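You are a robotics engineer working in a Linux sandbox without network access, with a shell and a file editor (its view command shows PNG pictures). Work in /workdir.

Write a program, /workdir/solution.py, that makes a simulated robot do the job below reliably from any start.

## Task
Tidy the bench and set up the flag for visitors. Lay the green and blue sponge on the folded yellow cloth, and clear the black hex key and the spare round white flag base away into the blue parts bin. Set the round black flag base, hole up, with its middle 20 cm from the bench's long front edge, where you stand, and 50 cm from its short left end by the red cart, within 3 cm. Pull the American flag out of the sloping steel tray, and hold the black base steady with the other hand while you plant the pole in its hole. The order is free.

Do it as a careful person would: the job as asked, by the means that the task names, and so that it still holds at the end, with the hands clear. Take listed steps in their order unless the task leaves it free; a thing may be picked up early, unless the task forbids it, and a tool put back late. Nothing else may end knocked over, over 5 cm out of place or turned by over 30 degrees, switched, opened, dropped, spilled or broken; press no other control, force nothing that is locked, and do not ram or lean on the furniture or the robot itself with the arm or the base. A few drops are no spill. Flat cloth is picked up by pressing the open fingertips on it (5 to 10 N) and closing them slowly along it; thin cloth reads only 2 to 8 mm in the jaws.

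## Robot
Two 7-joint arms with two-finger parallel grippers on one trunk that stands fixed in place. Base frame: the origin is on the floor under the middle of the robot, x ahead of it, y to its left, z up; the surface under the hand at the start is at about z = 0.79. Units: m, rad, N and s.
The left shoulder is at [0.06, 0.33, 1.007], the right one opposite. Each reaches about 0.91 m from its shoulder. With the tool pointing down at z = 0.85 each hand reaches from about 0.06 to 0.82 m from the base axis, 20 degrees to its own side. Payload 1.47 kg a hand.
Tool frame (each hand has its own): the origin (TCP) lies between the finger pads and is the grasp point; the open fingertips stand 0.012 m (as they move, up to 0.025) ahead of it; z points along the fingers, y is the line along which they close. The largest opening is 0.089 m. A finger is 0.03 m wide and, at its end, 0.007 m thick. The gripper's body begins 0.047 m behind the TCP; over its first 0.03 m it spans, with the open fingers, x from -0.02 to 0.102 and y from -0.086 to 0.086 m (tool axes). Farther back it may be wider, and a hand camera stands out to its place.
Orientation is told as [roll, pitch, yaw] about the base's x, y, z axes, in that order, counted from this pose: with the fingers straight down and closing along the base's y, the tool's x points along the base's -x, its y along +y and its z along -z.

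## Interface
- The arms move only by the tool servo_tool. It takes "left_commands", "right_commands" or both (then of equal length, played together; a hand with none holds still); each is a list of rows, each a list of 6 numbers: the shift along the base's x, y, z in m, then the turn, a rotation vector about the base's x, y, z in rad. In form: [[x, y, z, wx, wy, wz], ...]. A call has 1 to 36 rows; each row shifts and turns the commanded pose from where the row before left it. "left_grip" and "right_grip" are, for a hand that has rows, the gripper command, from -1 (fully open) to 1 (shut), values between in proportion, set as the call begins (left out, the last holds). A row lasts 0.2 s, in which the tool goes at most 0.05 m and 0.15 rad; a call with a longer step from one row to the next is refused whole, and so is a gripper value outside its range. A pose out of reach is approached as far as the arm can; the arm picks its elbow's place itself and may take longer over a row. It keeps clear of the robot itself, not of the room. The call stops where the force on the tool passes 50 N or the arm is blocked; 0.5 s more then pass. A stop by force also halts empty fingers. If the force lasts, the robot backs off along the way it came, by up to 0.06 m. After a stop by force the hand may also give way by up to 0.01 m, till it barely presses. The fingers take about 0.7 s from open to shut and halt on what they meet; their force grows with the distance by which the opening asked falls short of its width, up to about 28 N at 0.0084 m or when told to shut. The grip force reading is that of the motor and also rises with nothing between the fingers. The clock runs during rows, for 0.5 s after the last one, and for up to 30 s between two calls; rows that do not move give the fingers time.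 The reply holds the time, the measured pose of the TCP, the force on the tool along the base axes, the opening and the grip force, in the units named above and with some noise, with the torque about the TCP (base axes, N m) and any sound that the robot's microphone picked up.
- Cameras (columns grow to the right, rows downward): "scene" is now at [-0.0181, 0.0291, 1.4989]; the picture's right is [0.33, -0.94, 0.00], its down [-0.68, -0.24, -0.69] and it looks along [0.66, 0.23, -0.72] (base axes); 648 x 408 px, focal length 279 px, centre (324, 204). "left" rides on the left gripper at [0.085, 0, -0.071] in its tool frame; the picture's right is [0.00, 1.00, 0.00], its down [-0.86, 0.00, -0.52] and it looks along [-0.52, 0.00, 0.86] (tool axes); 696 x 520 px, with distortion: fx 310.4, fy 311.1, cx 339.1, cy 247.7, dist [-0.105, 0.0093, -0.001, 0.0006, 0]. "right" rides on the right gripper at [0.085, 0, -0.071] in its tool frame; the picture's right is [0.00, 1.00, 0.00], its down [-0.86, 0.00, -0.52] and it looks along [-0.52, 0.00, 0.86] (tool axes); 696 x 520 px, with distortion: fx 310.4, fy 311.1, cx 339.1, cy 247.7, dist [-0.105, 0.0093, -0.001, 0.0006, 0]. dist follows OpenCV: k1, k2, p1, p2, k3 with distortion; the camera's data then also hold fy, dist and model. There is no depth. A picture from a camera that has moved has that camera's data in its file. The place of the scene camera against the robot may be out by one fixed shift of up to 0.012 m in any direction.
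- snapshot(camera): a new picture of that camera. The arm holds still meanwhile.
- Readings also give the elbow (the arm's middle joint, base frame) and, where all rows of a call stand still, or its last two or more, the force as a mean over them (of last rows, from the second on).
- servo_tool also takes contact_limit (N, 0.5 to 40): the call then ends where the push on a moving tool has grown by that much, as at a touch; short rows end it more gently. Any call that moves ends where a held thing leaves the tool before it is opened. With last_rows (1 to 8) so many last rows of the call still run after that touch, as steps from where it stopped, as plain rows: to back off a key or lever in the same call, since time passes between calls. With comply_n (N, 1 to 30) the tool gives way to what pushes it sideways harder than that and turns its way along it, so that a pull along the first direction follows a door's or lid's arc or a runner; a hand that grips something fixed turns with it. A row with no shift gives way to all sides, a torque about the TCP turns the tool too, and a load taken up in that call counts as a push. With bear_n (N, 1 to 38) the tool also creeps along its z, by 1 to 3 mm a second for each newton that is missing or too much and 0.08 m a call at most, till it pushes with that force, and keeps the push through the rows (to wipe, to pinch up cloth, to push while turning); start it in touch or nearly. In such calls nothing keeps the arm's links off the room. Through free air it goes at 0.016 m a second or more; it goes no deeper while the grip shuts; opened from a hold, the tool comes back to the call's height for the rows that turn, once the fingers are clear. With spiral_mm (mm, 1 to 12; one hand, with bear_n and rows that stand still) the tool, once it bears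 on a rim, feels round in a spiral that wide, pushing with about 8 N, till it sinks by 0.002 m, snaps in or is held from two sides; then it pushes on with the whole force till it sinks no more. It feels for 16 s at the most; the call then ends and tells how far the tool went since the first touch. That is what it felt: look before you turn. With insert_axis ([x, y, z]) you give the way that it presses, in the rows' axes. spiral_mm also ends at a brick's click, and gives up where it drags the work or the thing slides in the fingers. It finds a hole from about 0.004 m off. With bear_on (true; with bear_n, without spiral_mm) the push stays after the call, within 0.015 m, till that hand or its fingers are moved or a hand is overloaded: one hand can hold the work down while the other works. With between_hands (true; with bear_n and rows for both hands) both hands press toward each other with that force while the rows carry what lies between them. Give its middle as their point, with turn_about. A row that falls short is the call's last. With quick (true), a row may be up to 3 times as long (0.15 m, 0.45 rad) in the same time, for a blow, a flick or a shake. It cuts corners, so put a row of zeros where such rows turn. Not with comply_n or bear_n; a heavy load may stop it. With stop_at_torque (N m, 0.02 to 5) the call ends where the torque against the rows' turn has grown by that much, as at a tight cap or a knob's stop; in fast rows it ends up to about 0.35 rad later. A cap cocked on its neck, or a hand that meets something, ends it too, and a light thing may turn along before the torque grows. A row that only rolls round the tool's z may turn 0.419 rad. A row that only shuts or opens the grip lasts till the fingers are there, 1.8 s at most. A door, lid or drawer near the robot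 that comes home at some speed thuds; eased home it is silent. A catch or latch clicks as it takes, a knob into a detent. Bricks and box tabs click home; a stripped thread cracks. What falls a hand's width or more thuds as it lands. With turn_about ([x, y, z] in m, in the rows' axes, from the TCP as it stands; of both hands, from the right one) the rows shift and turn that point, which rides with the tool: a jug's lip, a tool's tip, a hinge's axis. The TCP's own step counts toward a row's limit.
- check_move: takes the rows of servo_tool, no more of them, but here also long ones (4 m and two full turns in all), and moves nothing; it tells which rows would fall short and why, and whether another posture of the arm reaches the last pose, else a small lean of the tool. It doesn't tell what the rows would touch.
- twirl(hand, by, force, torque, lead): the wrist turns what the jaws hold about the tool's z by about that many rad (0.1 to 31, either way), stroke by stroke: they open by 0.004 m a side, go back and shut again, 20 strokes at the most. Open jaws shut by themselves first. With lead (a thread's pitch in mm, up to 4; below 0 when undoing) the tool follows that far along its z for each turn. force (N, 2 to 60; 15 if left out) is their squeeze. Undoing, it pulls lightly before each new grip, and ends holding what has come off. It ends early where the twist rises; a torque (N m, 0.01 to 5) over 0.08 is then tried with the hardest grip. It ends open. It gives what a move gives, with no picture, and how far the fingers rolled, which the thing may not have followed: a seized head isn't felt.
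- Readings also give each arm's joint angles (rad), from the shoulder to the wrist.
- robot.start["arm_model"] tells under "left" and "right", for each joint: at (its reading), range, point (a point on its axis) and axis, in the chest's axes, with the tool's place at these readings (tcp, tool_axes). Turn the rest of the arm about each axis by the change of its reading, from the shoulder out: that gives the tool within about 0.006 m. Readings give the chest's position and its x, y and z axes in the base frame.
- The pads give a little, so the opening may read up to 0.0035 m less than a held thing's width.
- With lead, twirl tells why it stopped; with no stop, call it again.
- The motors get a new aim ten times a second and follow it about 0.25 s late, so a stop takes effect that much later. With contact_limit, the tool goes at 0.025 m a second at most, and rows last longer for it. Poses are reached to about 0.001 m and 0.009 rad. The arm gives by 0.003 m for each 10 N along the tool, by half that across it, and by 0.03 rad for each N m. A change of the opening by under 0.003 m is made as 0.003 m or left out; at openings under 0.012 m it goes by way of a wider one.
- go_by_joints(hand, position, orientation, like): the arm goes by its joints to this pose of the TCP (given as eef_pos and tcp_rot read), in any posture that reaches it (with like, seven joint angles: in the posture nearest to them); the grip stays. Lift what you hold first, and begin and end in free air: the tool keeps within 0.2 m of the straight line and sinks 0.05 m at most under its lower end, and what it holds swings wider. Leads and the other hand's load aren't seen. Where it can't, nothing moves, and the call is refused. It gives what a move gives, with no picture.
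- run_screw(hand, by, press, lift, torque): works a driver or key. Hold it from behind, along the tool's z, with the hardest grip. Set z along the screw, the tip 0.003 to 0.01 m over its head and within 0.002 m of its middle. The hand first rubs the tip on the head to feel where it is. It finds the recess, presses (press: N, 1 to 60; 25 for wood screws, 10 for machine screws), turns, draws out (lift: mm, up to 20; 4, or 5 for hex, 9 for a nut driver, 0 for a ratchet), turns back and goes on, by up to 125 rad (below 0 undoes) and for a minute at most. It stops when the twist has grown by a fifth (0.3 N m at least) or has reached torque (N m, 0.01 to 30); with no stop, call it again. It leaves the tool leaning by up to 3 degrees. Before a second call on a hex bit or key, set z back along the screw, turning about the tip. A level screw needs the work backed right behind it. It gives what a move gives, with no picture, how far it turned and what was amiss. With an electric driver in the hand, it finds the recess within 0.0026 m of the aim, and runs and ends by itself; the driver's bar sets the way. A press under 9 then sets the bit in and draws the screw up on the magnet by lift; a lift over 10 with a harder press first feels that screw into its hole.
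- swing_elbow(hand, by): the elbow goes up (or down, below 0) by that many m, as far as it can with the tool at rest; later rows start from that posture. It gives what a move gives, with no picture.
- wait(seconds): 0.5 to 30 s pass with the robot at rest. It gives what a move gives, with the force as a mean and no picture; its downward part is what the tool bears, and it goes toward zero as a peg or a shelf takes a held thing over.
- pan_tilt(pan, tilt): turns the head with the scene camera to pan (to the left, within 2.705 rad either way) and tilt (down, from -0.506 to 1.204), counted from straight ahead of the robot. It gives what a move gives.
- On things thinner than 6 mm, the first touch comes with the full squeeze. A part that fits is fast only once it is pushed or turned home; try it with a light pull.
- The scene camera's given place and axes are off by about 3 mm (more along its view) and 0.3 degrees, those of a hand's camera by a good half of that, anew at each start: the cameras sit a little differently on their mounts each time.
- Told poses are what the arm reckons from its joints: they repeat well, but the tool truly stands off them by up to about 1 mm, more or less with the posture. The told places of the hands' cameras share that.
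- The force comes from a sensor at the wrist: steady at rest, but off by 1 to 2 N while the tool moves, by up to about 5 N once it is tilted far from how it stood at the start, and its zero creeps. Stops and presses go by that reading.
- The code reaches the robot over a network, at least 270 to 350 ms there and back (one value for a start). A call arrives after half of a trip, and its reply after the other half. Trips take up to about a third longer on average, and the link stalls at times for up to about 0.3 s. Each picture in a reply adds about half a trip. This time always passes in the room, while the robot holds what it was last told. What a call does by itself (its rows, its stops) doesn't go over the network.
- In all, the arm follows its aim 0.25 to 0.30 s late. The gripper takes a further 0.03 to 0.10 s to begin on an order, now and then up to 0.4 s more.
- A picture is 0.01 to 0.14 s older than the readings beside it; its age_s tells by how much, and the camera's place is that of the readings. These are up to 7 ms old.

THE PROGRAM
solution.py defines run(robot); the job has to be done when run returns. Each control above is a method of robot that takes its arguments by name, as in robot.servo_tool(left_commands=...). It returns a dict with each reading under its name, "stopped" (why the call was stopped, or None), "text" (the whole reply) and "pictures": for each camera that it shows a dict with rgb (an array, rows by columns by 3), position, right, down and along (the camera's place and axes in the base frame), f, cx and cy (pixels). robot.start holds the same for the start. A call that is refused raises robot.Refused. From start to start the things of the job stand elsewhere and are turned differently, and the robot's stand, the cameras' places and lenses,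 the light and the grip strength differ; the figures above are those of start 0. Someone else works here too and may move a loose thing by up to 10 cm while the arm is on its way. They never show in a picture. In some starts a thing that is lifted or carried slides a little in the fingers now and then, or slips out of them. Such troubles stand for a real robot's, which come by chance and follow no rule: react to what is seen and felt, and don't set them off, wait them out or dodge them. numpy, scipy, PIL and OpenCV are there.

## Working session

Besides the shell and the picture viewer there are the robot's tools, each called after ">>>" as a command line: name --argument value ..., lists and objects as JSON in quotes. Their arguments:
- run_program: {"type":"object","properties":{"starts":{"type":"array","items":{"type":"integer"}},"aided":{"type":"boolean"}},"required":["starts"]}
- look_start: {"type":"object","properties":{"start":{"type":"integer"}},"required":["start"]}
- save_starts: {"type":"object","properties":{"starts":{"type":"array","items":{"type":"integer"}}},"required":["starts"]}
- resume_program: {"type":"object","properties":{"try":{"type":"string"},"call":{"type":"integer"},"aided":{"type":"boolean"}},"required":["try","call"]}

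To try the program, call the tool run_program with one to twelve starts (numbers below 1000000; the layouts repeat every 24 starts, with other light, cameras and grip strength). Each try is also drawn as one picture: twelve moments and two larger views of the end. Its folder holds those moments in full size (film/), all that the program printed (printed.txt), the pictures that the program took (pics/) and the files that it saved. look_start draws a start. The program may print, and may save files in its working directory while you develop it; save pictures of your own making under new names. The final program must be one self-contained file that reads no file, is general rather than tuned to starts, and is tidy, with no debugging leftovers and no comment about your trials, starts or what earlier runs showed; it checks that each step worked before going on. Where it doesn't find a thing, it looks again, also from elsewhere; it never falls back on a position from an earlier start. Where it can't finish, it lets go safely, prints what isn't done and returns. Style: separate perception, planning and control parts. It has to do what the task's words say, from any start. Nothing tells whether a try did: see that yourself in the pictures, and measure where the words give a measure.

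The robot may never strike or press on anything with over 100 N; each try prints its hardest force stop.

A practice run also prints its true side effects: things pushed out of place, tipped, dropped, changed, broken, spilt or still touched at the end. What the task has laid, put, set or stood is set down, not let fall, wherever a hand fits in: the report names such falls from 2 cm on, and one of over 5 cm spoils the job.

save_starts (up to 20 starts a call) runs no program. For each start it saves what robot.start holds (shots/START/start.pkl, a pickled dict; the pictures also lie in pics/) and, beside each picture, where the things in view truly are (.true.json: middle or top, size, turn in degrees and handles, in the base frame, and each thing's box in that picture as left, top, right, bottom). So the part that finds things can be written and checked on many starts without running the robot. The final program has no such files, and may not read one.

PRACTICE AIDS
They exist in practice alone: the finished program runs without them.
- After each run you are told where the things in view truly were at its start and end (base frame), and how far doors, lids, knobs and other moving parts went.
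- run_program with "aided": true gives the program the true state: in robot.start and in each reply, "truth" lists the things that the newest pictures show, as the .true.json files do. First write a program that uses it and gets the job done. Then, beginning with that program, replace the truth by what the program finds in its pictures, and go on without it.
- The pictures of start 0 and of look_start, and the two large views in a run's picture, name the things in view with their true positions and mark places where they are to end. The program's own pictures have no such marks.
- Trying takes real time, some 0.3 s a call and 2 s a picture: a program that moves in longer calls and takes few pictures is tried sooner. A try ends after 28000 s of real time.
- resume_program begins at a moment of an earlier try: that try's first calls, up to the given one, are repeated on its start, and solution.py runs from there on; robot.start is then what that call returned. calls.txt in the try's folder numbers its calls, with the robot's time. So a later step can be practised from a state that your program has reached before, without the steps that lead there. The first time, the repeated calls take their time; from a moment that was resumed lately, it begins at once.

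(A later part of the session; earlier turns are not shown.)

```bash
cd /workdir; sed -n 1,445p src/p3_planning.py
```

```text
# ======================================================================================
# Planning
# ======================================================================================

FULL_STRETCH, FULL_FOLD = 0.722, 2.92
DRAG = 0.07


class Arm:
    """Kinematics of one arm, for many postures at once."""

    def __init__(self, start, side):
        model = start["arm_model"][side]
        chest, axes = np.array(start["chest position"]), np.array(start["chest axes"])
        self.side = side
        self.rest = np.array(model["at"])
        self.low, self.high = np.array(model["range"]).T
        self.points = np.array(model["point"]) @ axes + chest
        self.axes = unit(np.array(model["axis"]) @ axes)
        self.cross = np.cross(np.eye(3), self.axes[:, None, :])
        self.tcp = np.array(model["tcp"]) @ axes + chest
        self.tool = Rotation.from_matrix((np.array(model["tool_axes"]) @ axes).T).as_matrix()
        self.shoulder, upper, elbow, wrist = self.points[1:5]
        forearm = self.axes[4] * np.sign(self.axes[4] @ (elbow - wrist))
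        flange = self.tcp + self.tool[:, 2] * ((wrist - self.tcp) @ self.tool[:, 2])
        hull = [(1, (self.shoulder + upper) / 2, 0.115), (2, upper, 0.08), (2, elbow, 0.115)]
        hull += [(3, wrist + forearm * d, r) for d, r in
                 ((0.30, 0.10), (0.24, 0.07), (0.18, 0.06), (0.12, 0.065), (0.06, 0.08))]
        hull += [(4, wrist, 0.088), (5, (wrist + flange) / 2 + self.tool[:, 2] * 0.02, 0.062),
                 (5, flange, 0.055), (5, flange + self.tool[:, 2] * 0.04, 0.047)]
        self.hull_links, self.hull_points, self.hull_radii = (np.array(part) for part in zip(*hull))

    def links(self, q):
        rotation, shift = np.tile(np.eye(3), (len(q), 1, 1)), np.zeros((len(q), 3))
        rotations, shifts = [], []
        for i, k in enumerate(self.cross):
            angle = (q[:, i] - self.rest[i])[:, None, None]
            joint = np.eye(3) + np.sin(angle) * k + (1 - np.cos(angle)) * (k @ k)
            shift = shift + np.einsum("nij,nj->ni", rotation, self.points[i] - joint @ self.points[i])
            rotation = rotation @ joint
            rotations.append(rotation)
            shifts.append(shift)
        return np.stack(rotations, 1), np.stack(shifts, 1)

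    def pose(self, q):
        rotations, shifts = self.links(np.atleast_2d(q))
        return rotations[:, 6] @ self.tcp + shifts[:, 6], rotations[:, 6] @ self.tool

    def jacobian(self, q):
        rotations, shifts = self.links(q)
        point = rotations[:, 6] @ self.tcp + shifts[:, 6]
        axes = np.einsum("nkij,kj->nki", rotations, self.axes)
        pivots = np.einsum("nkij,kj->nki", rotations, self.points) + shifts
        columns = np.concatenate([np.cross(axes, point[:, None] - pivots), axes], 2)
        return point, rotations[:, 6] @ self.tool, columns.transpose(0, 2, 1)

    def spheres(self, q):
        rotations, shifts = self.links(np.atleast_2d(q))
        centres = np.einsum("nkij,kj->nki", rotations[:, self.hull_links], self.hull_points)
        centres += shifts[:, self.hull_links]
        return np.concatenate([centres, np.broadcast_to(self.hull_radii[:, None], (*centres.shape[:2], 1))], 2)

    def solve(self, points, axes, seeds, steps=12, free_roll=False):
        """Postures near the seeds that reach the poses, and which of them do."""
        q = np.array(seeds, float)
        for _ in range(steps):
            point, rotation, jacobian = self.jacobian(q)
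            error = np.c_[points - point, turn_between(rotation, axes)]
            damped = jacobian @ jacobian.transpose(0, 2, 1) + 2e-4 * np.eye(6)
            change = np.einsum("nji,nj->ni", jacobian, np.linalg.solve(damped, error[..., None])[..., 0])
            q += change * np.minimum(1, 0.35 / (np.abs(change).max(1, keepdims=True) + 1e-9))
            q[:, :6] = np.clip(q[:, :6], self.low[:6], self.high[:6])
        if free_roll:
            q[:, 6] = wrap(q[:, 6])
        inside = (np.minimum(q - self.low, self.high - q).min(1) > 0.06) & (q[:, 3] < FULL_FOLD)
        return q, inside & (np.linalg.norm(error, axis=1) < 0.001)

    def seeds(self, points, axes, swivel):
        """Elbow-up postures that point toward the poses, the elbow swung aside by swivel."""
        to = points - self.shoulder
        q = np.tile([0.0, 0.2, -swivel, 1.5, 0.0, 1.1, 0.0], (len(points), 1))
        q[:, 0] = np.arctan2(to[:, 1], to[:, 0]) * self.axes[0, 2] + 0.7 * swivel
        _, rotation, jacobian = self.jacobian(q)
        tilt = np.array([align(a, b) for a, b in zip(rotation[:, :, 2], axes[:, :, 2])])
        roll = np.einsum("ni,ni->n", turn_between(tilt @ rotation, axes),
                         np.einsum("nij,nj->ni", tilt, jacobian[:, 3:, 6]))
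        q[:, 6] = roll
        return q

    def stretch(self, points, axes):
        """How far from the shoulder the wrist would be at these poses."""
        return np.linalg.norm(points - 0.247 * axes[..., 2] - self.shoulder, axis=-1)

    def strain(self, q):
        """Cost of postures near a joint's end, near a singularity or with the elbow swung far."""
        room = np.minimum(q - self.low, self.high - q)
        agility = np.linalg.svd(self.jacobian(q)[2], compute_uv=False)[:, -1]
        return (4 * np.maximum(0.35 - room, 0).sum(1) + 30 * np.maximum(0.07 - agility, 0)
                + 0.15 * np.abs(q[:, 2]) + 0.04 * np.abs(q[:, 4]) + 0.02 * np.abs(q[:, 6]))


class Room:
    """Obstacles: convex solids, as their half spaces, and spheres."""

    def __init__(self, solids, spheres):
        most = max(len(planes) for planes in solids)
        self.planes = np.array([np.resize(planes, (most, 4)) for planes in solids], np.float32)
        self.spheres = np.reshape(spheres, (-1, 4)).astype(np.float32)

    def gaps(self, spheres):
        """For each set of spheres, the least gap to any obstacle."""
        gaps = []
        for chunk in np.array_split(spheres.astype(np.float32), 1 + len(spheres) // 100):
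            centres = chunk[..., :3].reshape(-1, 3)
            heights = centres @ self.planes[..., :3].reshape(-1, 3).T + self.planes[..., 3].ravel()
            nearest = heights.reshape(len(centres), len(self.planes), -1).max(2).min(1)
            if len(self.spheres):
                squares = ((centres ** 2).sum(1)[:, None] + (self.spheres[:, :3] ** 2).sum(1)
                           - 2 * centres @ self.spheres[:, :3].T)
                nearest = np.minimum(nearest, (np.sqrt(np.abs(squares)) - self.spheres[:, 3]).min(1))
            gaps.append((nearest.reshape(chunk.shape[:2]) - chunk[..., 3]).min(1))
        return np.concatenate(gaps)

    def blocks(self, eyes, target):
        """Which lines of sight to the target an obstacle cuts."""
        along = np.linspace(0.1, 0.9, 25)[None, :, None]
        line = eyes[:, None] + along * (target - eyes[:, None])
        return self.gaps(np.concatenate([line, np.full((*line.shape[:2], 1), 0.004)], 2)) < 0


@dataclass
class Hand:
    """How a hand is set: its opening, and the spheres of what it holds in the tool's frame."""
    opening: float
    load: np.ndarray = field(default_factory=lambda: np.zeros((0, 4)))

    def spheres(self, points, axes):
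        """The palm's spheres, the fingers' and the load's, at many poses."""
        def placed(local):
            centres = np.einsum("nij,kj->nki", axes, local[:, :3]) + points[:, None]
            return np.concatenate([centres, np.broadcast_to(local[:, 3:], (*centres.shape[:2], 1))], 2)
        return placed(palm_spheres(self.opening)), placed(np.vstack([finger_spheres(self.opening), self.load]))

    def gaps(self, room, points, axes, working=False):
        """Least gap at each pose. At work, the fingers and the load may be down on the bench."""
        palm, ends = self.spheres(points, axes)
        everything = np.concatenate([palm, ends], 1)
        low = palm if working else everything
        return np.minimum(room.gaps(everything), (low[..., 2] - low[..., 3]).min(1) - BENCH_Z)


def whole_arm(arm, hand, joints, point, axes):
    """The spheres of an arm with its hand and load."""
    palm, ends = hand.spheres(point[None], axes[None])
    return np.vstack([arm.spheres(joints)[0], palm[0], ends[0]])


@dataclass
class Stance:
    """A working pose of a hand, the way back from it, and the posture at the end of that way."""
    point: np.ndarray
    axes: np.ndarray
    back: np.ndarray
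    cost: float = 0.0
    target: object = None
    working_joints: np.ndarray = None
    joints: np.ndarray = None

    def is_like(self, other):
        return np.abs(self.axes - other.axes).max() < 0.12 and np.abs(self.point - other.point).max() < 0.012


def crowding(gaps, wanted):
    return 3 * (np.maximum(wanted - gaps, 0) / wanted) ** 2


def settle(arm, hand, room, options, thorough=False, near=None, keep=90):
    """The options that the arm can take without touching anything, the best first.
    With a posture `near`, those count as better that the joints reach from there by a short way."""
    if not options:
        return []
    points, axes, backs, costs = (np.array([getattr(o, k) for o in options]) for k in ("point", "axes", "back", "cost"))
    gaps = np.min([hand.gaps(room, points + t * backs, axes, True) for t in (0, 0.15, 0.3, 0.5, 0.75)], 0)
    gaps = np.minimum(gaps, hand.gaps(room, points + backs, axes) - 0.005)
    stretch = arm.stretch(points, axes)
    costs = costs + crowding(gaps, 0.02)
    usable = np.flatnonzero((gaps > 0.001) & (stretch < FULL_STRETCH))
    usable = usable[np.argsort((costs + 25 * np.maximum(stretch - 0.68, 0))[usable])]
    stances = []
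    for first in range(0, min(len(usable), 4 * keep), keep):
        batch = usable[first:first + keep]
        seeds = [arm.seeds(points[batch], axes[batch], swivel) for swivel in (0.0, 0.7, -0.7, 1.4)]
        if near is not None:
            seeds += [np.tile(near + twist * np.array([0, 0, 0, 0, 1, 0, -1]), (len(batch), 1)) for twist in (0, -1, 1)]
        index = np.tile(batch, len(seeds))
        working, good = arm.solve(points[index], axes[index], np.vstack(seeds), 25, free_roll=True)
        index, working = index[good], working[good]
        if not len(index):
            continue
        middle, good = arm.solve(points[index] + backs[index] / 2, axes[index], working, 8)
        above, also = arm.solve(points[index] + backs[index], axes[index], middle, 8)
        link_gaps = np.min([room.gaps(arm.spheres(q)[:, 1:]) for q in (working, middle, above)], 0)
        total = costs[index] + np.maximum(arm.strain(working), arm.strain(above)) + crowding(link_gaps, 0.03)
        if near is not None:
            total += 0.7 * np.abs(above - near).max(1)
        for k in np.flatnonzero(good & also & (link_gaps > 0)):
            stances.append(replace(options[index[k]], cost=total[k], working_joints=working[k], joints=above[k]))
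        if stances and not thorough and min(s.cost for s in stances) < costs[batch].max() + 0.5:
            break
    return sorted(stances, key=lambda stance: stance.cost)


def distinct(stances):
    """The first of each group of stances that are much alike."""
    kept = []
    for stance in stances:
        if not any(stance.is_like(other) for other in kept):
            kept.append(stance)
    return kept


def parking_joints(arm):
    """A posture in which the hand waits high up, out to its own side."""
    outward = np.sign(arm.shoulder[1])
    points = np.array([arm.shoulder + (0.27, 0.24 * outward, 0.15)])
    axes = tool_axes(np.pi + 0.7 * outward)[None]
    return arm.solve(points, axes, arm.seeds(points, axes, 0.0), 30, free_roll=True)[0][0]


def posture_gaps(arm, hand, room, q):
    links = arm.spheres(q)[:, 1:]
    link_gaps = np.minimum(room.gaps(links), (links[..., 2] - links[..., 3]).min(1) - BENCH_Z)
    return np.minimum(link_gaps + 0.01, hand.gaps(room, *arm.pose(q)))


def find_path(arm, hand, room, start, goal, passed):
    """Postures from start to goal between which the joints may run straight; None if there are none.
    Postures that the arm has passed may serve again."""

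    def free(a, b, gap_a, gap_b, margin):
        count = 3 + int(np.abs(b - a).max() / 0.025)
        q = np.linspace(a, b, count)
        points = arm.pose(q)[0]
        run = np.r_[0, np.cumsum(np.linalg.norm(np.diff(points, axis=0), axis=1))]
        wanted = np.minimum(margin, np.minimum(gap_a - 0.003 + 0.1 * run, gap_b - 0.003 + 0.1 * run[::-1]))
        return bool(np.all(posture_gaps(arm, hand, room, q) >= wanted))

    def waypoints(scatter):
        blends = np.linspace(start, goal, 5)
        if scatter:
            blends = np.repeat(blends, 3, 0) + np.random.default_rng(0).normal(0, scatter, (15, 7))
        points, axes = arm.pose(blends)
        inward = unit((arm.shoulder - points) * (1, 1, 0))
        shifts = list(itertools.product((0.0, 0.07, 0.16, 0.3), (0.0, 0.1, 0.22)))
        targets = np.vstack([points + UP * rise + inward * pull for rise, pull in shifts])
        q, good = arm.solve(targets, np.tile(axes, (len(shifts), 1, 1)), np.tile(blends, (len(shifts), 1)), 20)
        return q[good]

    def search(nodes, margin):
        nodes = np.vstack([start, goal, nodes])
        gaps = posture_gaps(arm, hand, room, nodes)
        usable = [i for i in range(1, len(nodes)) if i == 1 or gaps[i] > margin]
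        weights = np.array([1, 1, 0.5, 0.8, 0.3, 0.4, 0.2])
        spans = np.linalg.norm((nodes[:, None] - nodes[None]) * weights, axis=2) + 0.3
        queue = [(spans[0, i] + spans[i, 1] * (i != 1), spans[0, i], i, (0,)) for i in usable]
        heapq.heapify(queue)
        reached = {0}
        for _ in range(600):
            while queue and queue[0][2] in reached:
                heapq.heappop(queue)
            if not queue:
                break
            _, length, i, trail = heapq.heappop(queue)
            if not free(nodes[trail[-1]], nodes[i], gaps[trail[-1]], gaps[i], margin):
                continue
            if i == 1:
                return [nodes[k] for k in trail + (1,)]
            reached.add(i)
            for k in usable:
                if k not in reached:
                    cost = length + spans[i, k]
                    heapq.heappush(queue, (cost + spans[k, 1] * (k != 1), cost, k, trail + (i,)))
        return None

    if free(start, goal, *posture_gaps(arm, hand, room, np.array([start, goal])), 0.035):
        return [start, goal]
    for scatter, margin in ((0, 0.035), (0, 0.02), (0.35, 0.015)):
        path = search(np.vstack([waypoints(scatter), *passed]), margin)
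        if path:
            return path
    return None


def split_path(arm, path):
    """The same path in hops along which the tool keeps near a straight line."""
    hops = []
    for a, b in zip(path, path[1:]):
        points = arm.pose(np.linspace(a, b, 15))[0]
        stray = np.linalg.norm(points - np.linspace(points[0], points[-1], 15), axis=1).max()
        if stray > 0.12 or points[:, 2].min() < points[[0, -1], 2].min() - 0.03:
            hops += split_path(arm, [a, (a + b) / 2, b])
        else:
            hops.append(b)
    return hops


def cheapest_way(costs, first, is_last):
    """The cheapest chain of neighbouring cells through a grid of costs; None if there is none."""
    open_cells = {cell: cost for cell, cost in np.ndenumerate(costs) if np.isfinite(cost) and cell != first}
    queue = [(0.0, (first,))]
    while queue:
        total, trail = heapq.heappop(queue)
        if len(trail) > 1 and is_last(trail[-1]):
            return trail[1:]
        for cell in itertools.product(*((i - 1, i, i + 1) for i in trail[-1])):
            if cell in open_cells:
                length = sum(a != b for a, b in zip(cell, trail[-1])) ** 0.5
                heapq.heappush(queue, (total + open_cells.pop(cell) + length, trail + (cell,)))
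    return None


def low_route(arm, hand, room, bench, start, setting, floor):
    """Points and axes that take a load from the start to over a setting, round or over what stands between,
    close above the bench and away from its edges. At the height `floor` the load would rest on the bench."""
    (point, axes), cell, middle = start, 0.015, 7
    run, spin = (setting.point - point) * (1, 1, 0), turn_between(axes, setting.axes)
    shares = np.linspace(0, 1, 2 + int(max(np.linalg.norm(run) / cell, np.linalg.norm(spin) / 0.1)))
    asides, rises = np.arange(-middle, middle + 1) * cell, np.arange(2, 10) * cell
    points = (np.r_[point[:2], floor] + shares[:, None, None, None] * run
              + asides[:, None, None] * np.cross(UP, unit(run + 1e-9)) + rises[:, None] * UP)
    turned = np.broadcast_to((turn(shares[:, None] * spin) @ axes)[:, None, None], (*points.shape, 3))
    gaps = hand.gaps(room, points.reshape(-1, 3), turned.reshape(-1, 3, 3), True).reshape(points.shape[:3])
    stretch = arm.stretch(points, turned)
    costs = (20 * rises + 2 * np.abs(asides[:, None]) + crowding(gaps, 0.025) + 3 * ~on_top(bench, points, 0.05)
             + 40 * np.maximum(stretch - 0.69, 0))
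    tight = gaps < np.minimum(0.008, 0.15 * np.linalg.norm(points - point, axis=-1) - 0.002)
    costs[tight | (stretch > FULL_STRETCH)] = np.inf
    first = (0, middle, max(int(round((point[2] - floor - rises[0]) / cell)), -1))
    cells = cheapest_way(costs, first, lambda c: c[:2] == (len(shares) - 1, middle)
                         and points[c][2] > setting.point[2] + 0.025)
    return cells and (np.array([points[c] for c in cells]), np.array([turned[c] for c in cells]))


def can_follow(arm, room, joints, points, axes):
    """Whether the arm, from a posture, can take its tool through these poses with its links in the clear."""
    postures = [joints]
    for point, turned in zip(points, axes):
        (posture,), (good,) = arm.solve(point[None], turned[None], postures[-1][None], 6)
        if not good:
            return False
        postures.append(posture)
    dev_log("route ends at", postures[-1].round(2))  #DEV
    return room.gaps(arm.spheres(np.array(postures))[:, 1:]).min() > 0


def way_up(hand, room, point, axes, height):
    """The shift that raises a hand by a height, slanting where something is over or beside it."""
    ways = height * (UP + np.vstack([np.zeros(3), ring(0.7, 0, 8)]))
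    gaps = np.min([hand.gaps(room, point + t * ways, np.tile(axes, (len(ways), 1, 1)), True) - 0.01 * t
                   for t in (0.2, 0.4, 0.7, 1)], 0)
    return ways[np.argmax(np.minimum(gaps, 0.003))]


def pinch(spot, floor, yaw, pitch, roll, width, opening):
    """The pose that shuts the fingertips on `spot`, their lowest corner at the height `floor`."""
    axes = tool_axes(yaw, pitch, roll)
    corners = np.vstack([box((-0.015, 0.015), (-w / 2 - 0.006, w / 2 + 0.006), (fingertip(w),))
                         for w in (width, opening)])
    anchor = axes @ (0.007 * np.clip(pitch / 0.3, -1, 1), 0, fingertip(width) - 0.005)
    return np.r_[spot[:2] - anchor[:2], floor - (corners @ axes.T)[:, 2].min()], axes


def ways_back(axes, rise):
    """Straight up, or at some cost slanting away as the hand leans; for one that leans far, also nearly level."""
    lean = -axes[:, 2] * (1, 1, 0)
    ways = [(UP * rise, 0.0), ((UP + 1.3 * lean) * rise, 0.1), ((0.4 * UP + 1.3 * lean) * rise, 0.4)]
    return ways[:1 + np.searchsorted((0.15, 0.6), np.linalg.norm(lean))]


def pinch_options(spots, floor, yaws, pitches, rolls, width, opening):
    """Stances for each spot (with its cost) and each way of holding the hand; the first pitch is best."""
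    options = []
    for (spot, cost), yaw, pitch, roll in itertools.product(spots, yaws, np.radians(pitches), np.radians(rolls)):
        point, axes = pinch(spot, floor, yaw, pitch, roll, width, opening)
        cost += 1.2 * abs(abs(pitch) - np.radians(abs(pitches[0]))) + 0.5 * max(-pitch, 0) + 5 * abs(roll)
        options += [Stance(point, axes, back, cost + extra) for back, extra in ways_back(axes, 0.11)]
    return options


@dataclass
class Jaws:
    """The openings with which a thing is met, squeezed and let go, and the most that it reads when held."""
    meet: float
    squeeze: float
    release: float
    widest: float


def jaws_for(name, place=None):
    if name == "sponge":
        width = place.form[1]
        return Jaws(width + 0.024, 0.55 * width, width + 0.016, width + 0.005)
    return Jaws(0.026, 0.0, 0.018, 0.009) if name in THIN else Jaws(0.05, 0.0, 0.04, 0.03)


def grasp_options(name, place):
    """The stances in which a thing can be taken. The costly ones serve far off and under the tray."""
    z, opening = place.point[2], jaws_for(name, place).meet
    both_ways = place.yaw + np.array([0, np.pi])
    if name == "sponge":
        length, width, height = place.form
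        spots = [(place.to_base((s * length, 0, 0)), 2.5 * abs(s)) for s in (0, -0.17, 0.17)]
        return pinch_options(spots, z + max(0.003, height - 0.03), both_ways,
                             (0, 15, 30, 42, -15, -30, -42, -52), (0, -9, 9, -18, 18), width - 0.01, opening)
    if name == "key":
        spots = [(place.to_base((s, 0, 0)), 20 * abs(s - 0.008)) for s in (0.008, -0.006, 0.02, -0.02, -0.033)]
        short_arm = [(place.to_base((KEY_LONG / 2, place.form * 0.022, 0)), 1.5)]
        steep = (32, 42, -32, -42, -52, -62)
        return (pinch_options(spots, z + 0.001, both_ways, (22, 0, -22, *steep), (0,), KEY_THICK, opening)
                + pinch_options(short_arm, z + 0.001, both_ways + np.pi / 2, steep, (0,), KEY_THICK, opening))
    return pinch_options([(place.point, 0.0)], z + 0.012, np.arange(24) * np.pi / 12,
                         (0, 12, 24, 36, -12, -24, -36, -48), (0,), 0.024, opening)


def load_spheres(name, place):
    """Spheres that fill a thing where it lies."""
    if name == "sponge":
        size = np.array(place.form)
        radius = size.min() / 2
        axes = [np.linspace(-s / 2 + radius, s / 2 - radius, int(round(s / radius)) - 1) for s in size]
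        local = box(*axes) + UP * size[2] / 2
    elif name == "key":
        radius = 0.004
        local = np.array([(a, 0, 0.003) for a in np.linspace(-1, 1, 8) * (KEY_LONG / 2 - 0.002)]
                         + [(KEY_LONG / 2, place.form * b, 0.003) for b in (0.016, KEY_SHORT - 0.003)])
    elif name == "flag":
        radius = 0.004
        local = box(np.linspace(0, POLE_LENGTH, 24) - POLE_GRIP, (0,), (0.003,))
    else:
        radius = 0.005
        local = ring(DISC_RADIUS - radius, 0.004, 12)
    return np.c_[place.to_base(local), np.full(len(local), radius)]


def sponge_drag_options(place, bench, room):
```

```bash
cd /workdir; sed -n 484,650p src/p3_planning.py; cat src/p4_control.py
```

```text
def spots_near(point, reach, cost):
    """The point itself, and at a cost others round it; each with every turn."""
    spots = [(point, 0.0)] + [(point + step, cost) for step in ring(reach, 0, 4)]
    return [(Place(spot, yaw), extra) for spot, extra in spots for yaw in np.arange(18) * np.pi / 9]


def spots_in_bin(name, bin_place):
    if name == "key":
        return [(Place(bin_place.to_base((0.004 + s, 0, z)), bin_place.yaw + flip), 40 * abs(s) + cost)
                for s in (0, -0.006, 0.006) for flip in (0, np.pi)
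                for z, cost in ((0.005, 0.0), (0.011, 0.3), (0.017, 0.6), (0.024, 1.4), (0.034, 5.0), (0.048, 7.0))]
    return [(Place(bin_place.to_base((0.004 + s, 0, 0.012)), bin_place.yaw + yaw), 10 * abs(s))
            for s in (0, -0.015, 0.015) for yaw in np.arange(24) * np.pi / 12]


def clear_spots(bench, room, middle):
    """The roomiest spots on the bench near the given middle, each with every turn."""
    points = bench.to_base(box(np.arange(0.08, 0.36, 0.03), np.arange(-0.75, -0.2, 0.03), (0,)))
    gaps = room.gaps(np.c_[points + UP * 0.004, np.zeros(len(points))][:, None])
    costs = 20 * np.maximum(0.11 - gaps, 0) + 3 * np.abs(points[:, 1]) + np.linalg.norm(points - middle, axis=1)
    best = []
    for i in np.argsort(costs):
        if len(best) < 10 and all(np.linalg.norm(points[i] - points[k]) > 0.04 for k in best):
            best.append(i)
    return [(Place(points[i], yaw), costs[i]) for i in best for yaw in np.arange(12) * np.pi / 6]


def follow_thing(name, stance, before, after):
    """A stance carried along with the thing that it is meant for; None if that has moved far."""
    angle = 0.0 if name in ("white", "black") else wrap(after.yaw - before.yaw, np.pi)
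    if after.distance(before) > 0.014 or abs(angle) > 0.25:
        return None
    spin = turn(UP * angle)
    return replace(stance, point=after.point + spin @ (stance.point - before.point), axes=spin @ stance.axes)


POLE_OPENING, BASE_OPENING = 0.034, 0.046
HOVER = 0.06
SLANT = np.radians(48)


def pole_options(pole):
    """Stances that take the bare pole at a slant, the camera below the hand."""
    options = []
    for bearing, slant, (distance, cost) in itertools.product(np.radians(np.arange(-60, 61, 15)), (48, 56),
                                                              ((POLE_GRIP, 0.0), (POLE_GRIP + 0.012, 0.3))):
        axes = align(UP, pole.axis) @ tool_axes(bearing, np.radians(slant))
        options.append(Stance(pole.at(distance) - 0.011 * axes[:, 2], axes, -0.07 * unit(axes[:, 2] * (1, 1, 0.5)),
                              cost + 0.6 * abs(bearing + 0.15) + 0.02 * (slant - 48)))
    return options


def lifting_options(pole, for_planting):
    """Stances that take a fallen pole from above: so that it sits as one from the tray does, or in any way."""
    yaw, slope = np.arctan2(pole.axis[1], pole.axis[0]), np.degrees(np.arcsin(pole.axis[2]))
    if for_planting:
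        shifts, ways = (0, -0.015, 0.015, 0.03), [(yaw, slope - np.array([42, 34, 27]))]
    else:
        pitches = np.array([22, 0, 32, 42, -22, -32, -42])
        shifts, ways = (0.03, 0.01, -0.015, -0.045, -0.07), [(yaw, pitches + slope), (yaw + np.pi, pitches - slope)]
    options = []
    for shift, (bearing, pitches) in itertools.product(shifts, ways):
        spot = pole.at(POLE_GRIP + shift)
        floor = BENCH_Z + 0.001 if spot[2] < BENCH_Z + 0.012 else spot[2] - POLE_RADIUS
        options += pinch_options([(spot, 25 * abs(shift - shifts[0]))], floor, [bearing], pitches, (0,),
                                 2 * POLE_RADIUS, jaws_for("flag").meet)
    return options


def flag_drag_options(pole, bench, room):
    """Stances that put the shut fingertips on the lying flag's cloth, with room to draw it away from the pole."""
    spots = [(pole.at(0.2) + out * pole.fly, 10 * out) for out in (0.04, 0.06, 0.09)]
    options = [replace(option, target=DRAG * pole.fly) for option in
               pinch_options(spots, BENCH_Z + 0.002, np.arange(12) * np.pi / 6, (0, 15, 30), (0,), 0.0, 0.0)]
    ends = np.array([option.point + option.target for option in options])
    gaps = Hand(0.0).gaps(room, ends, np.array([option.axes for option in options]), True)
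    return list(itertools.compress(options, (gaps > 0.005) & on_top(bench, ends, 0.03)))


def as_lying(held):
    """The hold with which a pole, given in the tool's frame, is laid down level."""
    axis = TOOL_DOWN @ held.axis
    axes = align(axis, unit(axis * (1, 1, 0))) @ TOOL_DOWN
    under = axes @ held.at(POLE_GRIP) - UP * POLE_RADIUS
    under[2] = min(under[2], (box((-0.015, 0.015), (0,), (fingertip(0),)) @ axes.T)[:, 2].min())
    return Hold("flag", Place(under, np.arctan2(axis[1], axis[0])), np.zeros(3), axes)


def sits_well(held):
    """Whether a pole, given in the tool's frame, can be planted as it is held."""
    return 0.55 < np.arccos(-held.axis[2]) < 1.2 and 0.075 < np.linalg.norm(held.tip) < 0.15


def waiting_options(arm):
    """Stances in which a hand waits with the flag upright, out to its own side."""
    return [Stance(arm.shoulder + (0.5, 0.2 * np.sign(arm.shoulder[1]), 0.17), tool_axes(bearing, SLANT), np.zeros(3))
            for bearing in np.radians(np.arange(-20, 81, 20))]


def steadying_options(place):
    """Stances that hold a base's boss from the side with the fingertips, leaving the hole free."""
    options = []
    for bearing in np.radians(np.arange(20, 171, 10)):
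        point = place.point + UP * 0.047 - 0.003 * heading(bearing)
        axes = tool_axes(bearing, np.radians(47))
        options += [Stance(point, axes, UP * 0.08 - reach * heading(bearing), cost, bearing)
                    for reach, cost in ((0.055, 0.0), (0.03, 0.5))]
    return options


def planting_options(held, axes, place, opposite, room):
    """Stances with the held pole upright on the floor of the base's hole, well apart from the other hand.
    Those count as better from whose way back the hand's camera sees the base."""
    upright = align(axes @ held.axis, UP) @ axes
    upright = turn(-UP * np.arctan2(upright[1, 2], upright[0, 2])) @ upright
    options = []
    for apart in np.radians(np.arange(90, 151, 10)):
        bearing = opposite - apart
        turned = turn(UP * bearing) @ upright
        point = place.point + UP * (BOSS_HEIGHT - HOLE_DEPTH) - turned @ held.tip
        back = UP * (HOLE_DEPTH + HOVER) - 0.085 * heading(bearing)
        eye = point + back + tool_axes(bearing, SLANT) @ CAMERA_AT
        rim = [place.point - DISC_RADIUS * heading(bearing + aside) for aside in (-1.4, -0.7, 0, 0.7, 1.4)]
        hidden = np.mean([room.blocks(eye[None], spot) for spot in rim])
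        options.append(Stance(point, turned, back, 2 * abs(apart - np.radians(120)) + 2 * hidden))
    return options


def base_outlook(planting, place, slant):
    """The pose, as high as a planting's way back and at no greater slant, from which the camera sees the base."""
    bearing = np.arctan2(planting.axes[1, 2], planting.axes[0, 2])
    axes = turn(heading(bearing + np.pi / 2) * max(np.arccos(-planting.axes[2, 2]) - slant, 0)) @ planting.axes
    eye = axes @ CAMERA_AT
    distance = (planting.point + planting.back + eye - place.point)[2] / -axes[2, 2]
    return place.point - distance * axes[:, 2] - eye, axes


class HoleGuess:
    """Where the hole may be, about a first estimate, given the spots at which the pole didn't go in."""

    def __init__(self, spread=0.001, play=0.0006):
        steps = np.arange(-20, 21) * 0.0002
        self.spots = box(steps, steps, (0,))[:, :2]
        self.odds = np.exp(-np.linalg.norm(self.spots, axis=1) / spread)
        self.play = play

    def rule_out(self, spot):
        self.odds *= 1 - 0.85 * np.exp(-(np.linalg.norm(self.spots - spot, axis=1) / self.play) ** 4)

    def best(self):
        side = int(np.sqrt(len(self.odds)))
        return self.spots[np.argmax(cv2.GaussianBlur(self.odds.reshape(side, side), (0, 0), 2))]


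def viewing_options(target, distance, bearings, pitches, room):
    """Stances from which the hand's camera sees a point just past the fingertips; the first pitch is best."""
    sight = unit((-0.36, 0, 0.93))
    options = []
    for yaw, pitch, reach in itertools.product(bearings, np.radians(pitches), (1, 0.75)):
        axes = tool_axes(yaw, pitch)
        point = target - axes @ (CAMERA_AT + sight * distance * reach)
        options.append(Stance(point, axes, np.zeros(3), 0.8 * abs(pitch - np.radians(pitches[0])) + 1 - reach))
    eyes = np.array([o.point + o.axes @ CAMERA_AT for o in options])
    return [o for o, hidden in zip(options, room.blocks(eyes, target + UP * 0.04)) if not hidden]
# ======================================================================================
# Control
# ======================================================================================

class Mishap(Exception):
    """A step did not end as it should."""


class Refusal(Mishap):
    """The robot would not make a move."""


class Slip(Mishap):
    """A hand lost what it held, or is about to."""


class Skew(Mishap):
    """The pole doesn't sit in the hand as it should."""


class Body:
    """The robot's controls, with its latest readings and what each hand holds."""

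    def __init__(self, robot):
        self.robot, self.readings = robot, robot.start
        self.arms = {side: Arm(robot.start, side) for side in SIDES}
        self.holds = dict.fromkeys(SIDES)

    def call(self, control, **arguments):
        """Runs one of the robot's controls, and checks that what was held is still held."""
        try:
            reply = getattr(self.robot, control)(**arguments)
        except self.robot.Refused as refusal:
            dev_log("REFUSED", control, refusal)  #DEV
            raise Refusal(f"a move was refused ({refusal})") from refusal
        if "left_eef_pos" in reply:
            self.readings = reply
        dev_call(self, control, arguments, reply)  #DEV
        for side in SIDES:
            if self.holds[side] and not self.grips(side):
                self.holds[side] = None
                raise Slip(f"the {side} hand lost what it held")
        return reply

    def reading(self, side, name):
        return np.array(self.readings[f"{side}_{name}"], float)

    def joints(self, side):
        return self.reading(side, "joint angles")

    def width(self, side):
        return float(self.reading(side, "width"))

    def grips(self, side):
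        return self.width(side) > 0.0015 and self.reading(side, "grip_force") > 1.5

    def pose(self, side):
        axes = Rotation.from_euler("xyz", self.reading(side, "tcp_rot")).as_matrix() @ TOOL_DOWN
        return self.reading(side, "eef_pos"), axes

    def hand(self, side):
        hold = self.holds[side]
        return Hand(self.width(side), hold.spheres()) if hold else Hand(self.width(side))

    def spheres(self, side):
        return whole_arm(self.arms[side], self.hand(side), self.joints(side), *self.pose(side))

    def own_hand(self, camera):
        """Spheres of the hand on which a camera rides."""
        opening = self.width(camera)
        return carry(np.vstack([finger_spheres(opening), palm_spheres(opening)[:-2]]), *self.pose(camera))

    def in_the_way(self, camera):
        """Spheres of the robot that may hide things from a camera."""
        spheres = [self.own_hand(side) if side == camera else self.spheres(side) for side in SIDES]
        return np.vstack(spheres) + (0, 0, 0, 0.003)

    def picture(self, camera):
        return self.call("snapshot", camera=camera)["pictures"][camera]

    def trace(self, side, points, axes, step, limit=None):
        """Moves the tool straight from pose to pose; with a limit, only till it touches. True if it got through."""
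        poses, rows = [self.pose(side), *zip(points, axes)], []
        for (start, start_axes), (end, end_axes) in zip(poses, poses[1:]):
            shift, spin = end - start, turn_between(start_axes, end_axes)
            count = int(np.ceil(max(np.linalg.norm(shift) / step, np.linalg.norm(spin) / 0.07, 1)))
            rows += [(np.r_[shift, spin] / count).tolist()] * count
        guard = {} if limit is None else {"contact_limit": limit}
        return not any(self.call("servo_tool", **{f"{side}_commands": rows[i:i + 36]}, **guard)["stopped"]
                       for i in range(0, len(rows), 36))

    def check_seat(self, side):
        """A base that slides down between the fingers reads narrower, by the taper of its boss."""
        hold, width = self.holds[side], self.width(side)
        lost = min(hold.width, 2 * BOSS_RADIUS) - width
        if lost > 0.002:
            self.holds[side] = replace(hold, point=hold.point + UP * lost / BOSS_TAPER, width=width)
            raise Slip(f"it slides out of the {side} hand")

    def carry_along(self, side, points, axes):
        """Takes a load through these poses, a short stretch at a time. True if it got to the last."""
        for i in range(0, len(points), 5):
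            self.check_seat(side)
            if not self.trace(side, points[i:i + 5], axes[i:i + 5], 0.011):
                return False
        return np.linalg.norm(self.pose(side)[0] - points[-1]) < 0.008

    def glide(self, side, point, axes=None, step=0.03, limit=None):
        return self.trace(side, [point], [self.pose(side)[1] if axes is None else axes], step, limit)

    def shift(self, side, by, **how):
        return self.glide(side, self.pose(side)[0] + by, **how)

    def grip(self, side, opening):
        """Drives the fingers toward an opening."""
        command = float(np.clip(1 - 2 * opening / FULL_OPENING, -1, 1))
        self.call("servo_tool", **{f"{side}_commands": [[0.0] * 6] * 4, f"{side}_grip": command})

    def let_go(self, side, opening):
        self.holds[side] = None
        self.grip(side, opening)

    def hop(self, side, joints):
        """Goes to a posture by the joints; where that is refused, in halves and at last by the tool.
        False if the arm reaches the pose in another posture."""
        (point,), (axes,) = self.arms[side].pose(joints)
        angles = Rotation.from_matrix(axes @ TOOL_DOWN).as_euler("xyz")
        try:
            arrived = not self.call("go_by_joints", hand=side, position=point.tolist(),
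                                    orientation=angles.tolist(), like=joints.tolist())["stopped"]
        except Refusal:
            if np.abs(joints - self.joints(side)).max() > 0.3:
                return self.hop(side, (joints + self.joints(side)) / 2) and self.hop(side, joints)
            arrived = self.glide(side, point, axes, step=0.015)
        if not arrived:
            raise Mishap(f"the {side} arm was stopped on its way")
        return np.abs(self.joints(side) - joints).max() < 0.5

    def follow(self, side, path):
        """Goes through the postures of a path. False as soon as the arm strays from them."""
        return all(self.hop(side, joints) for joints in split_path(self.arms[side], path))
```

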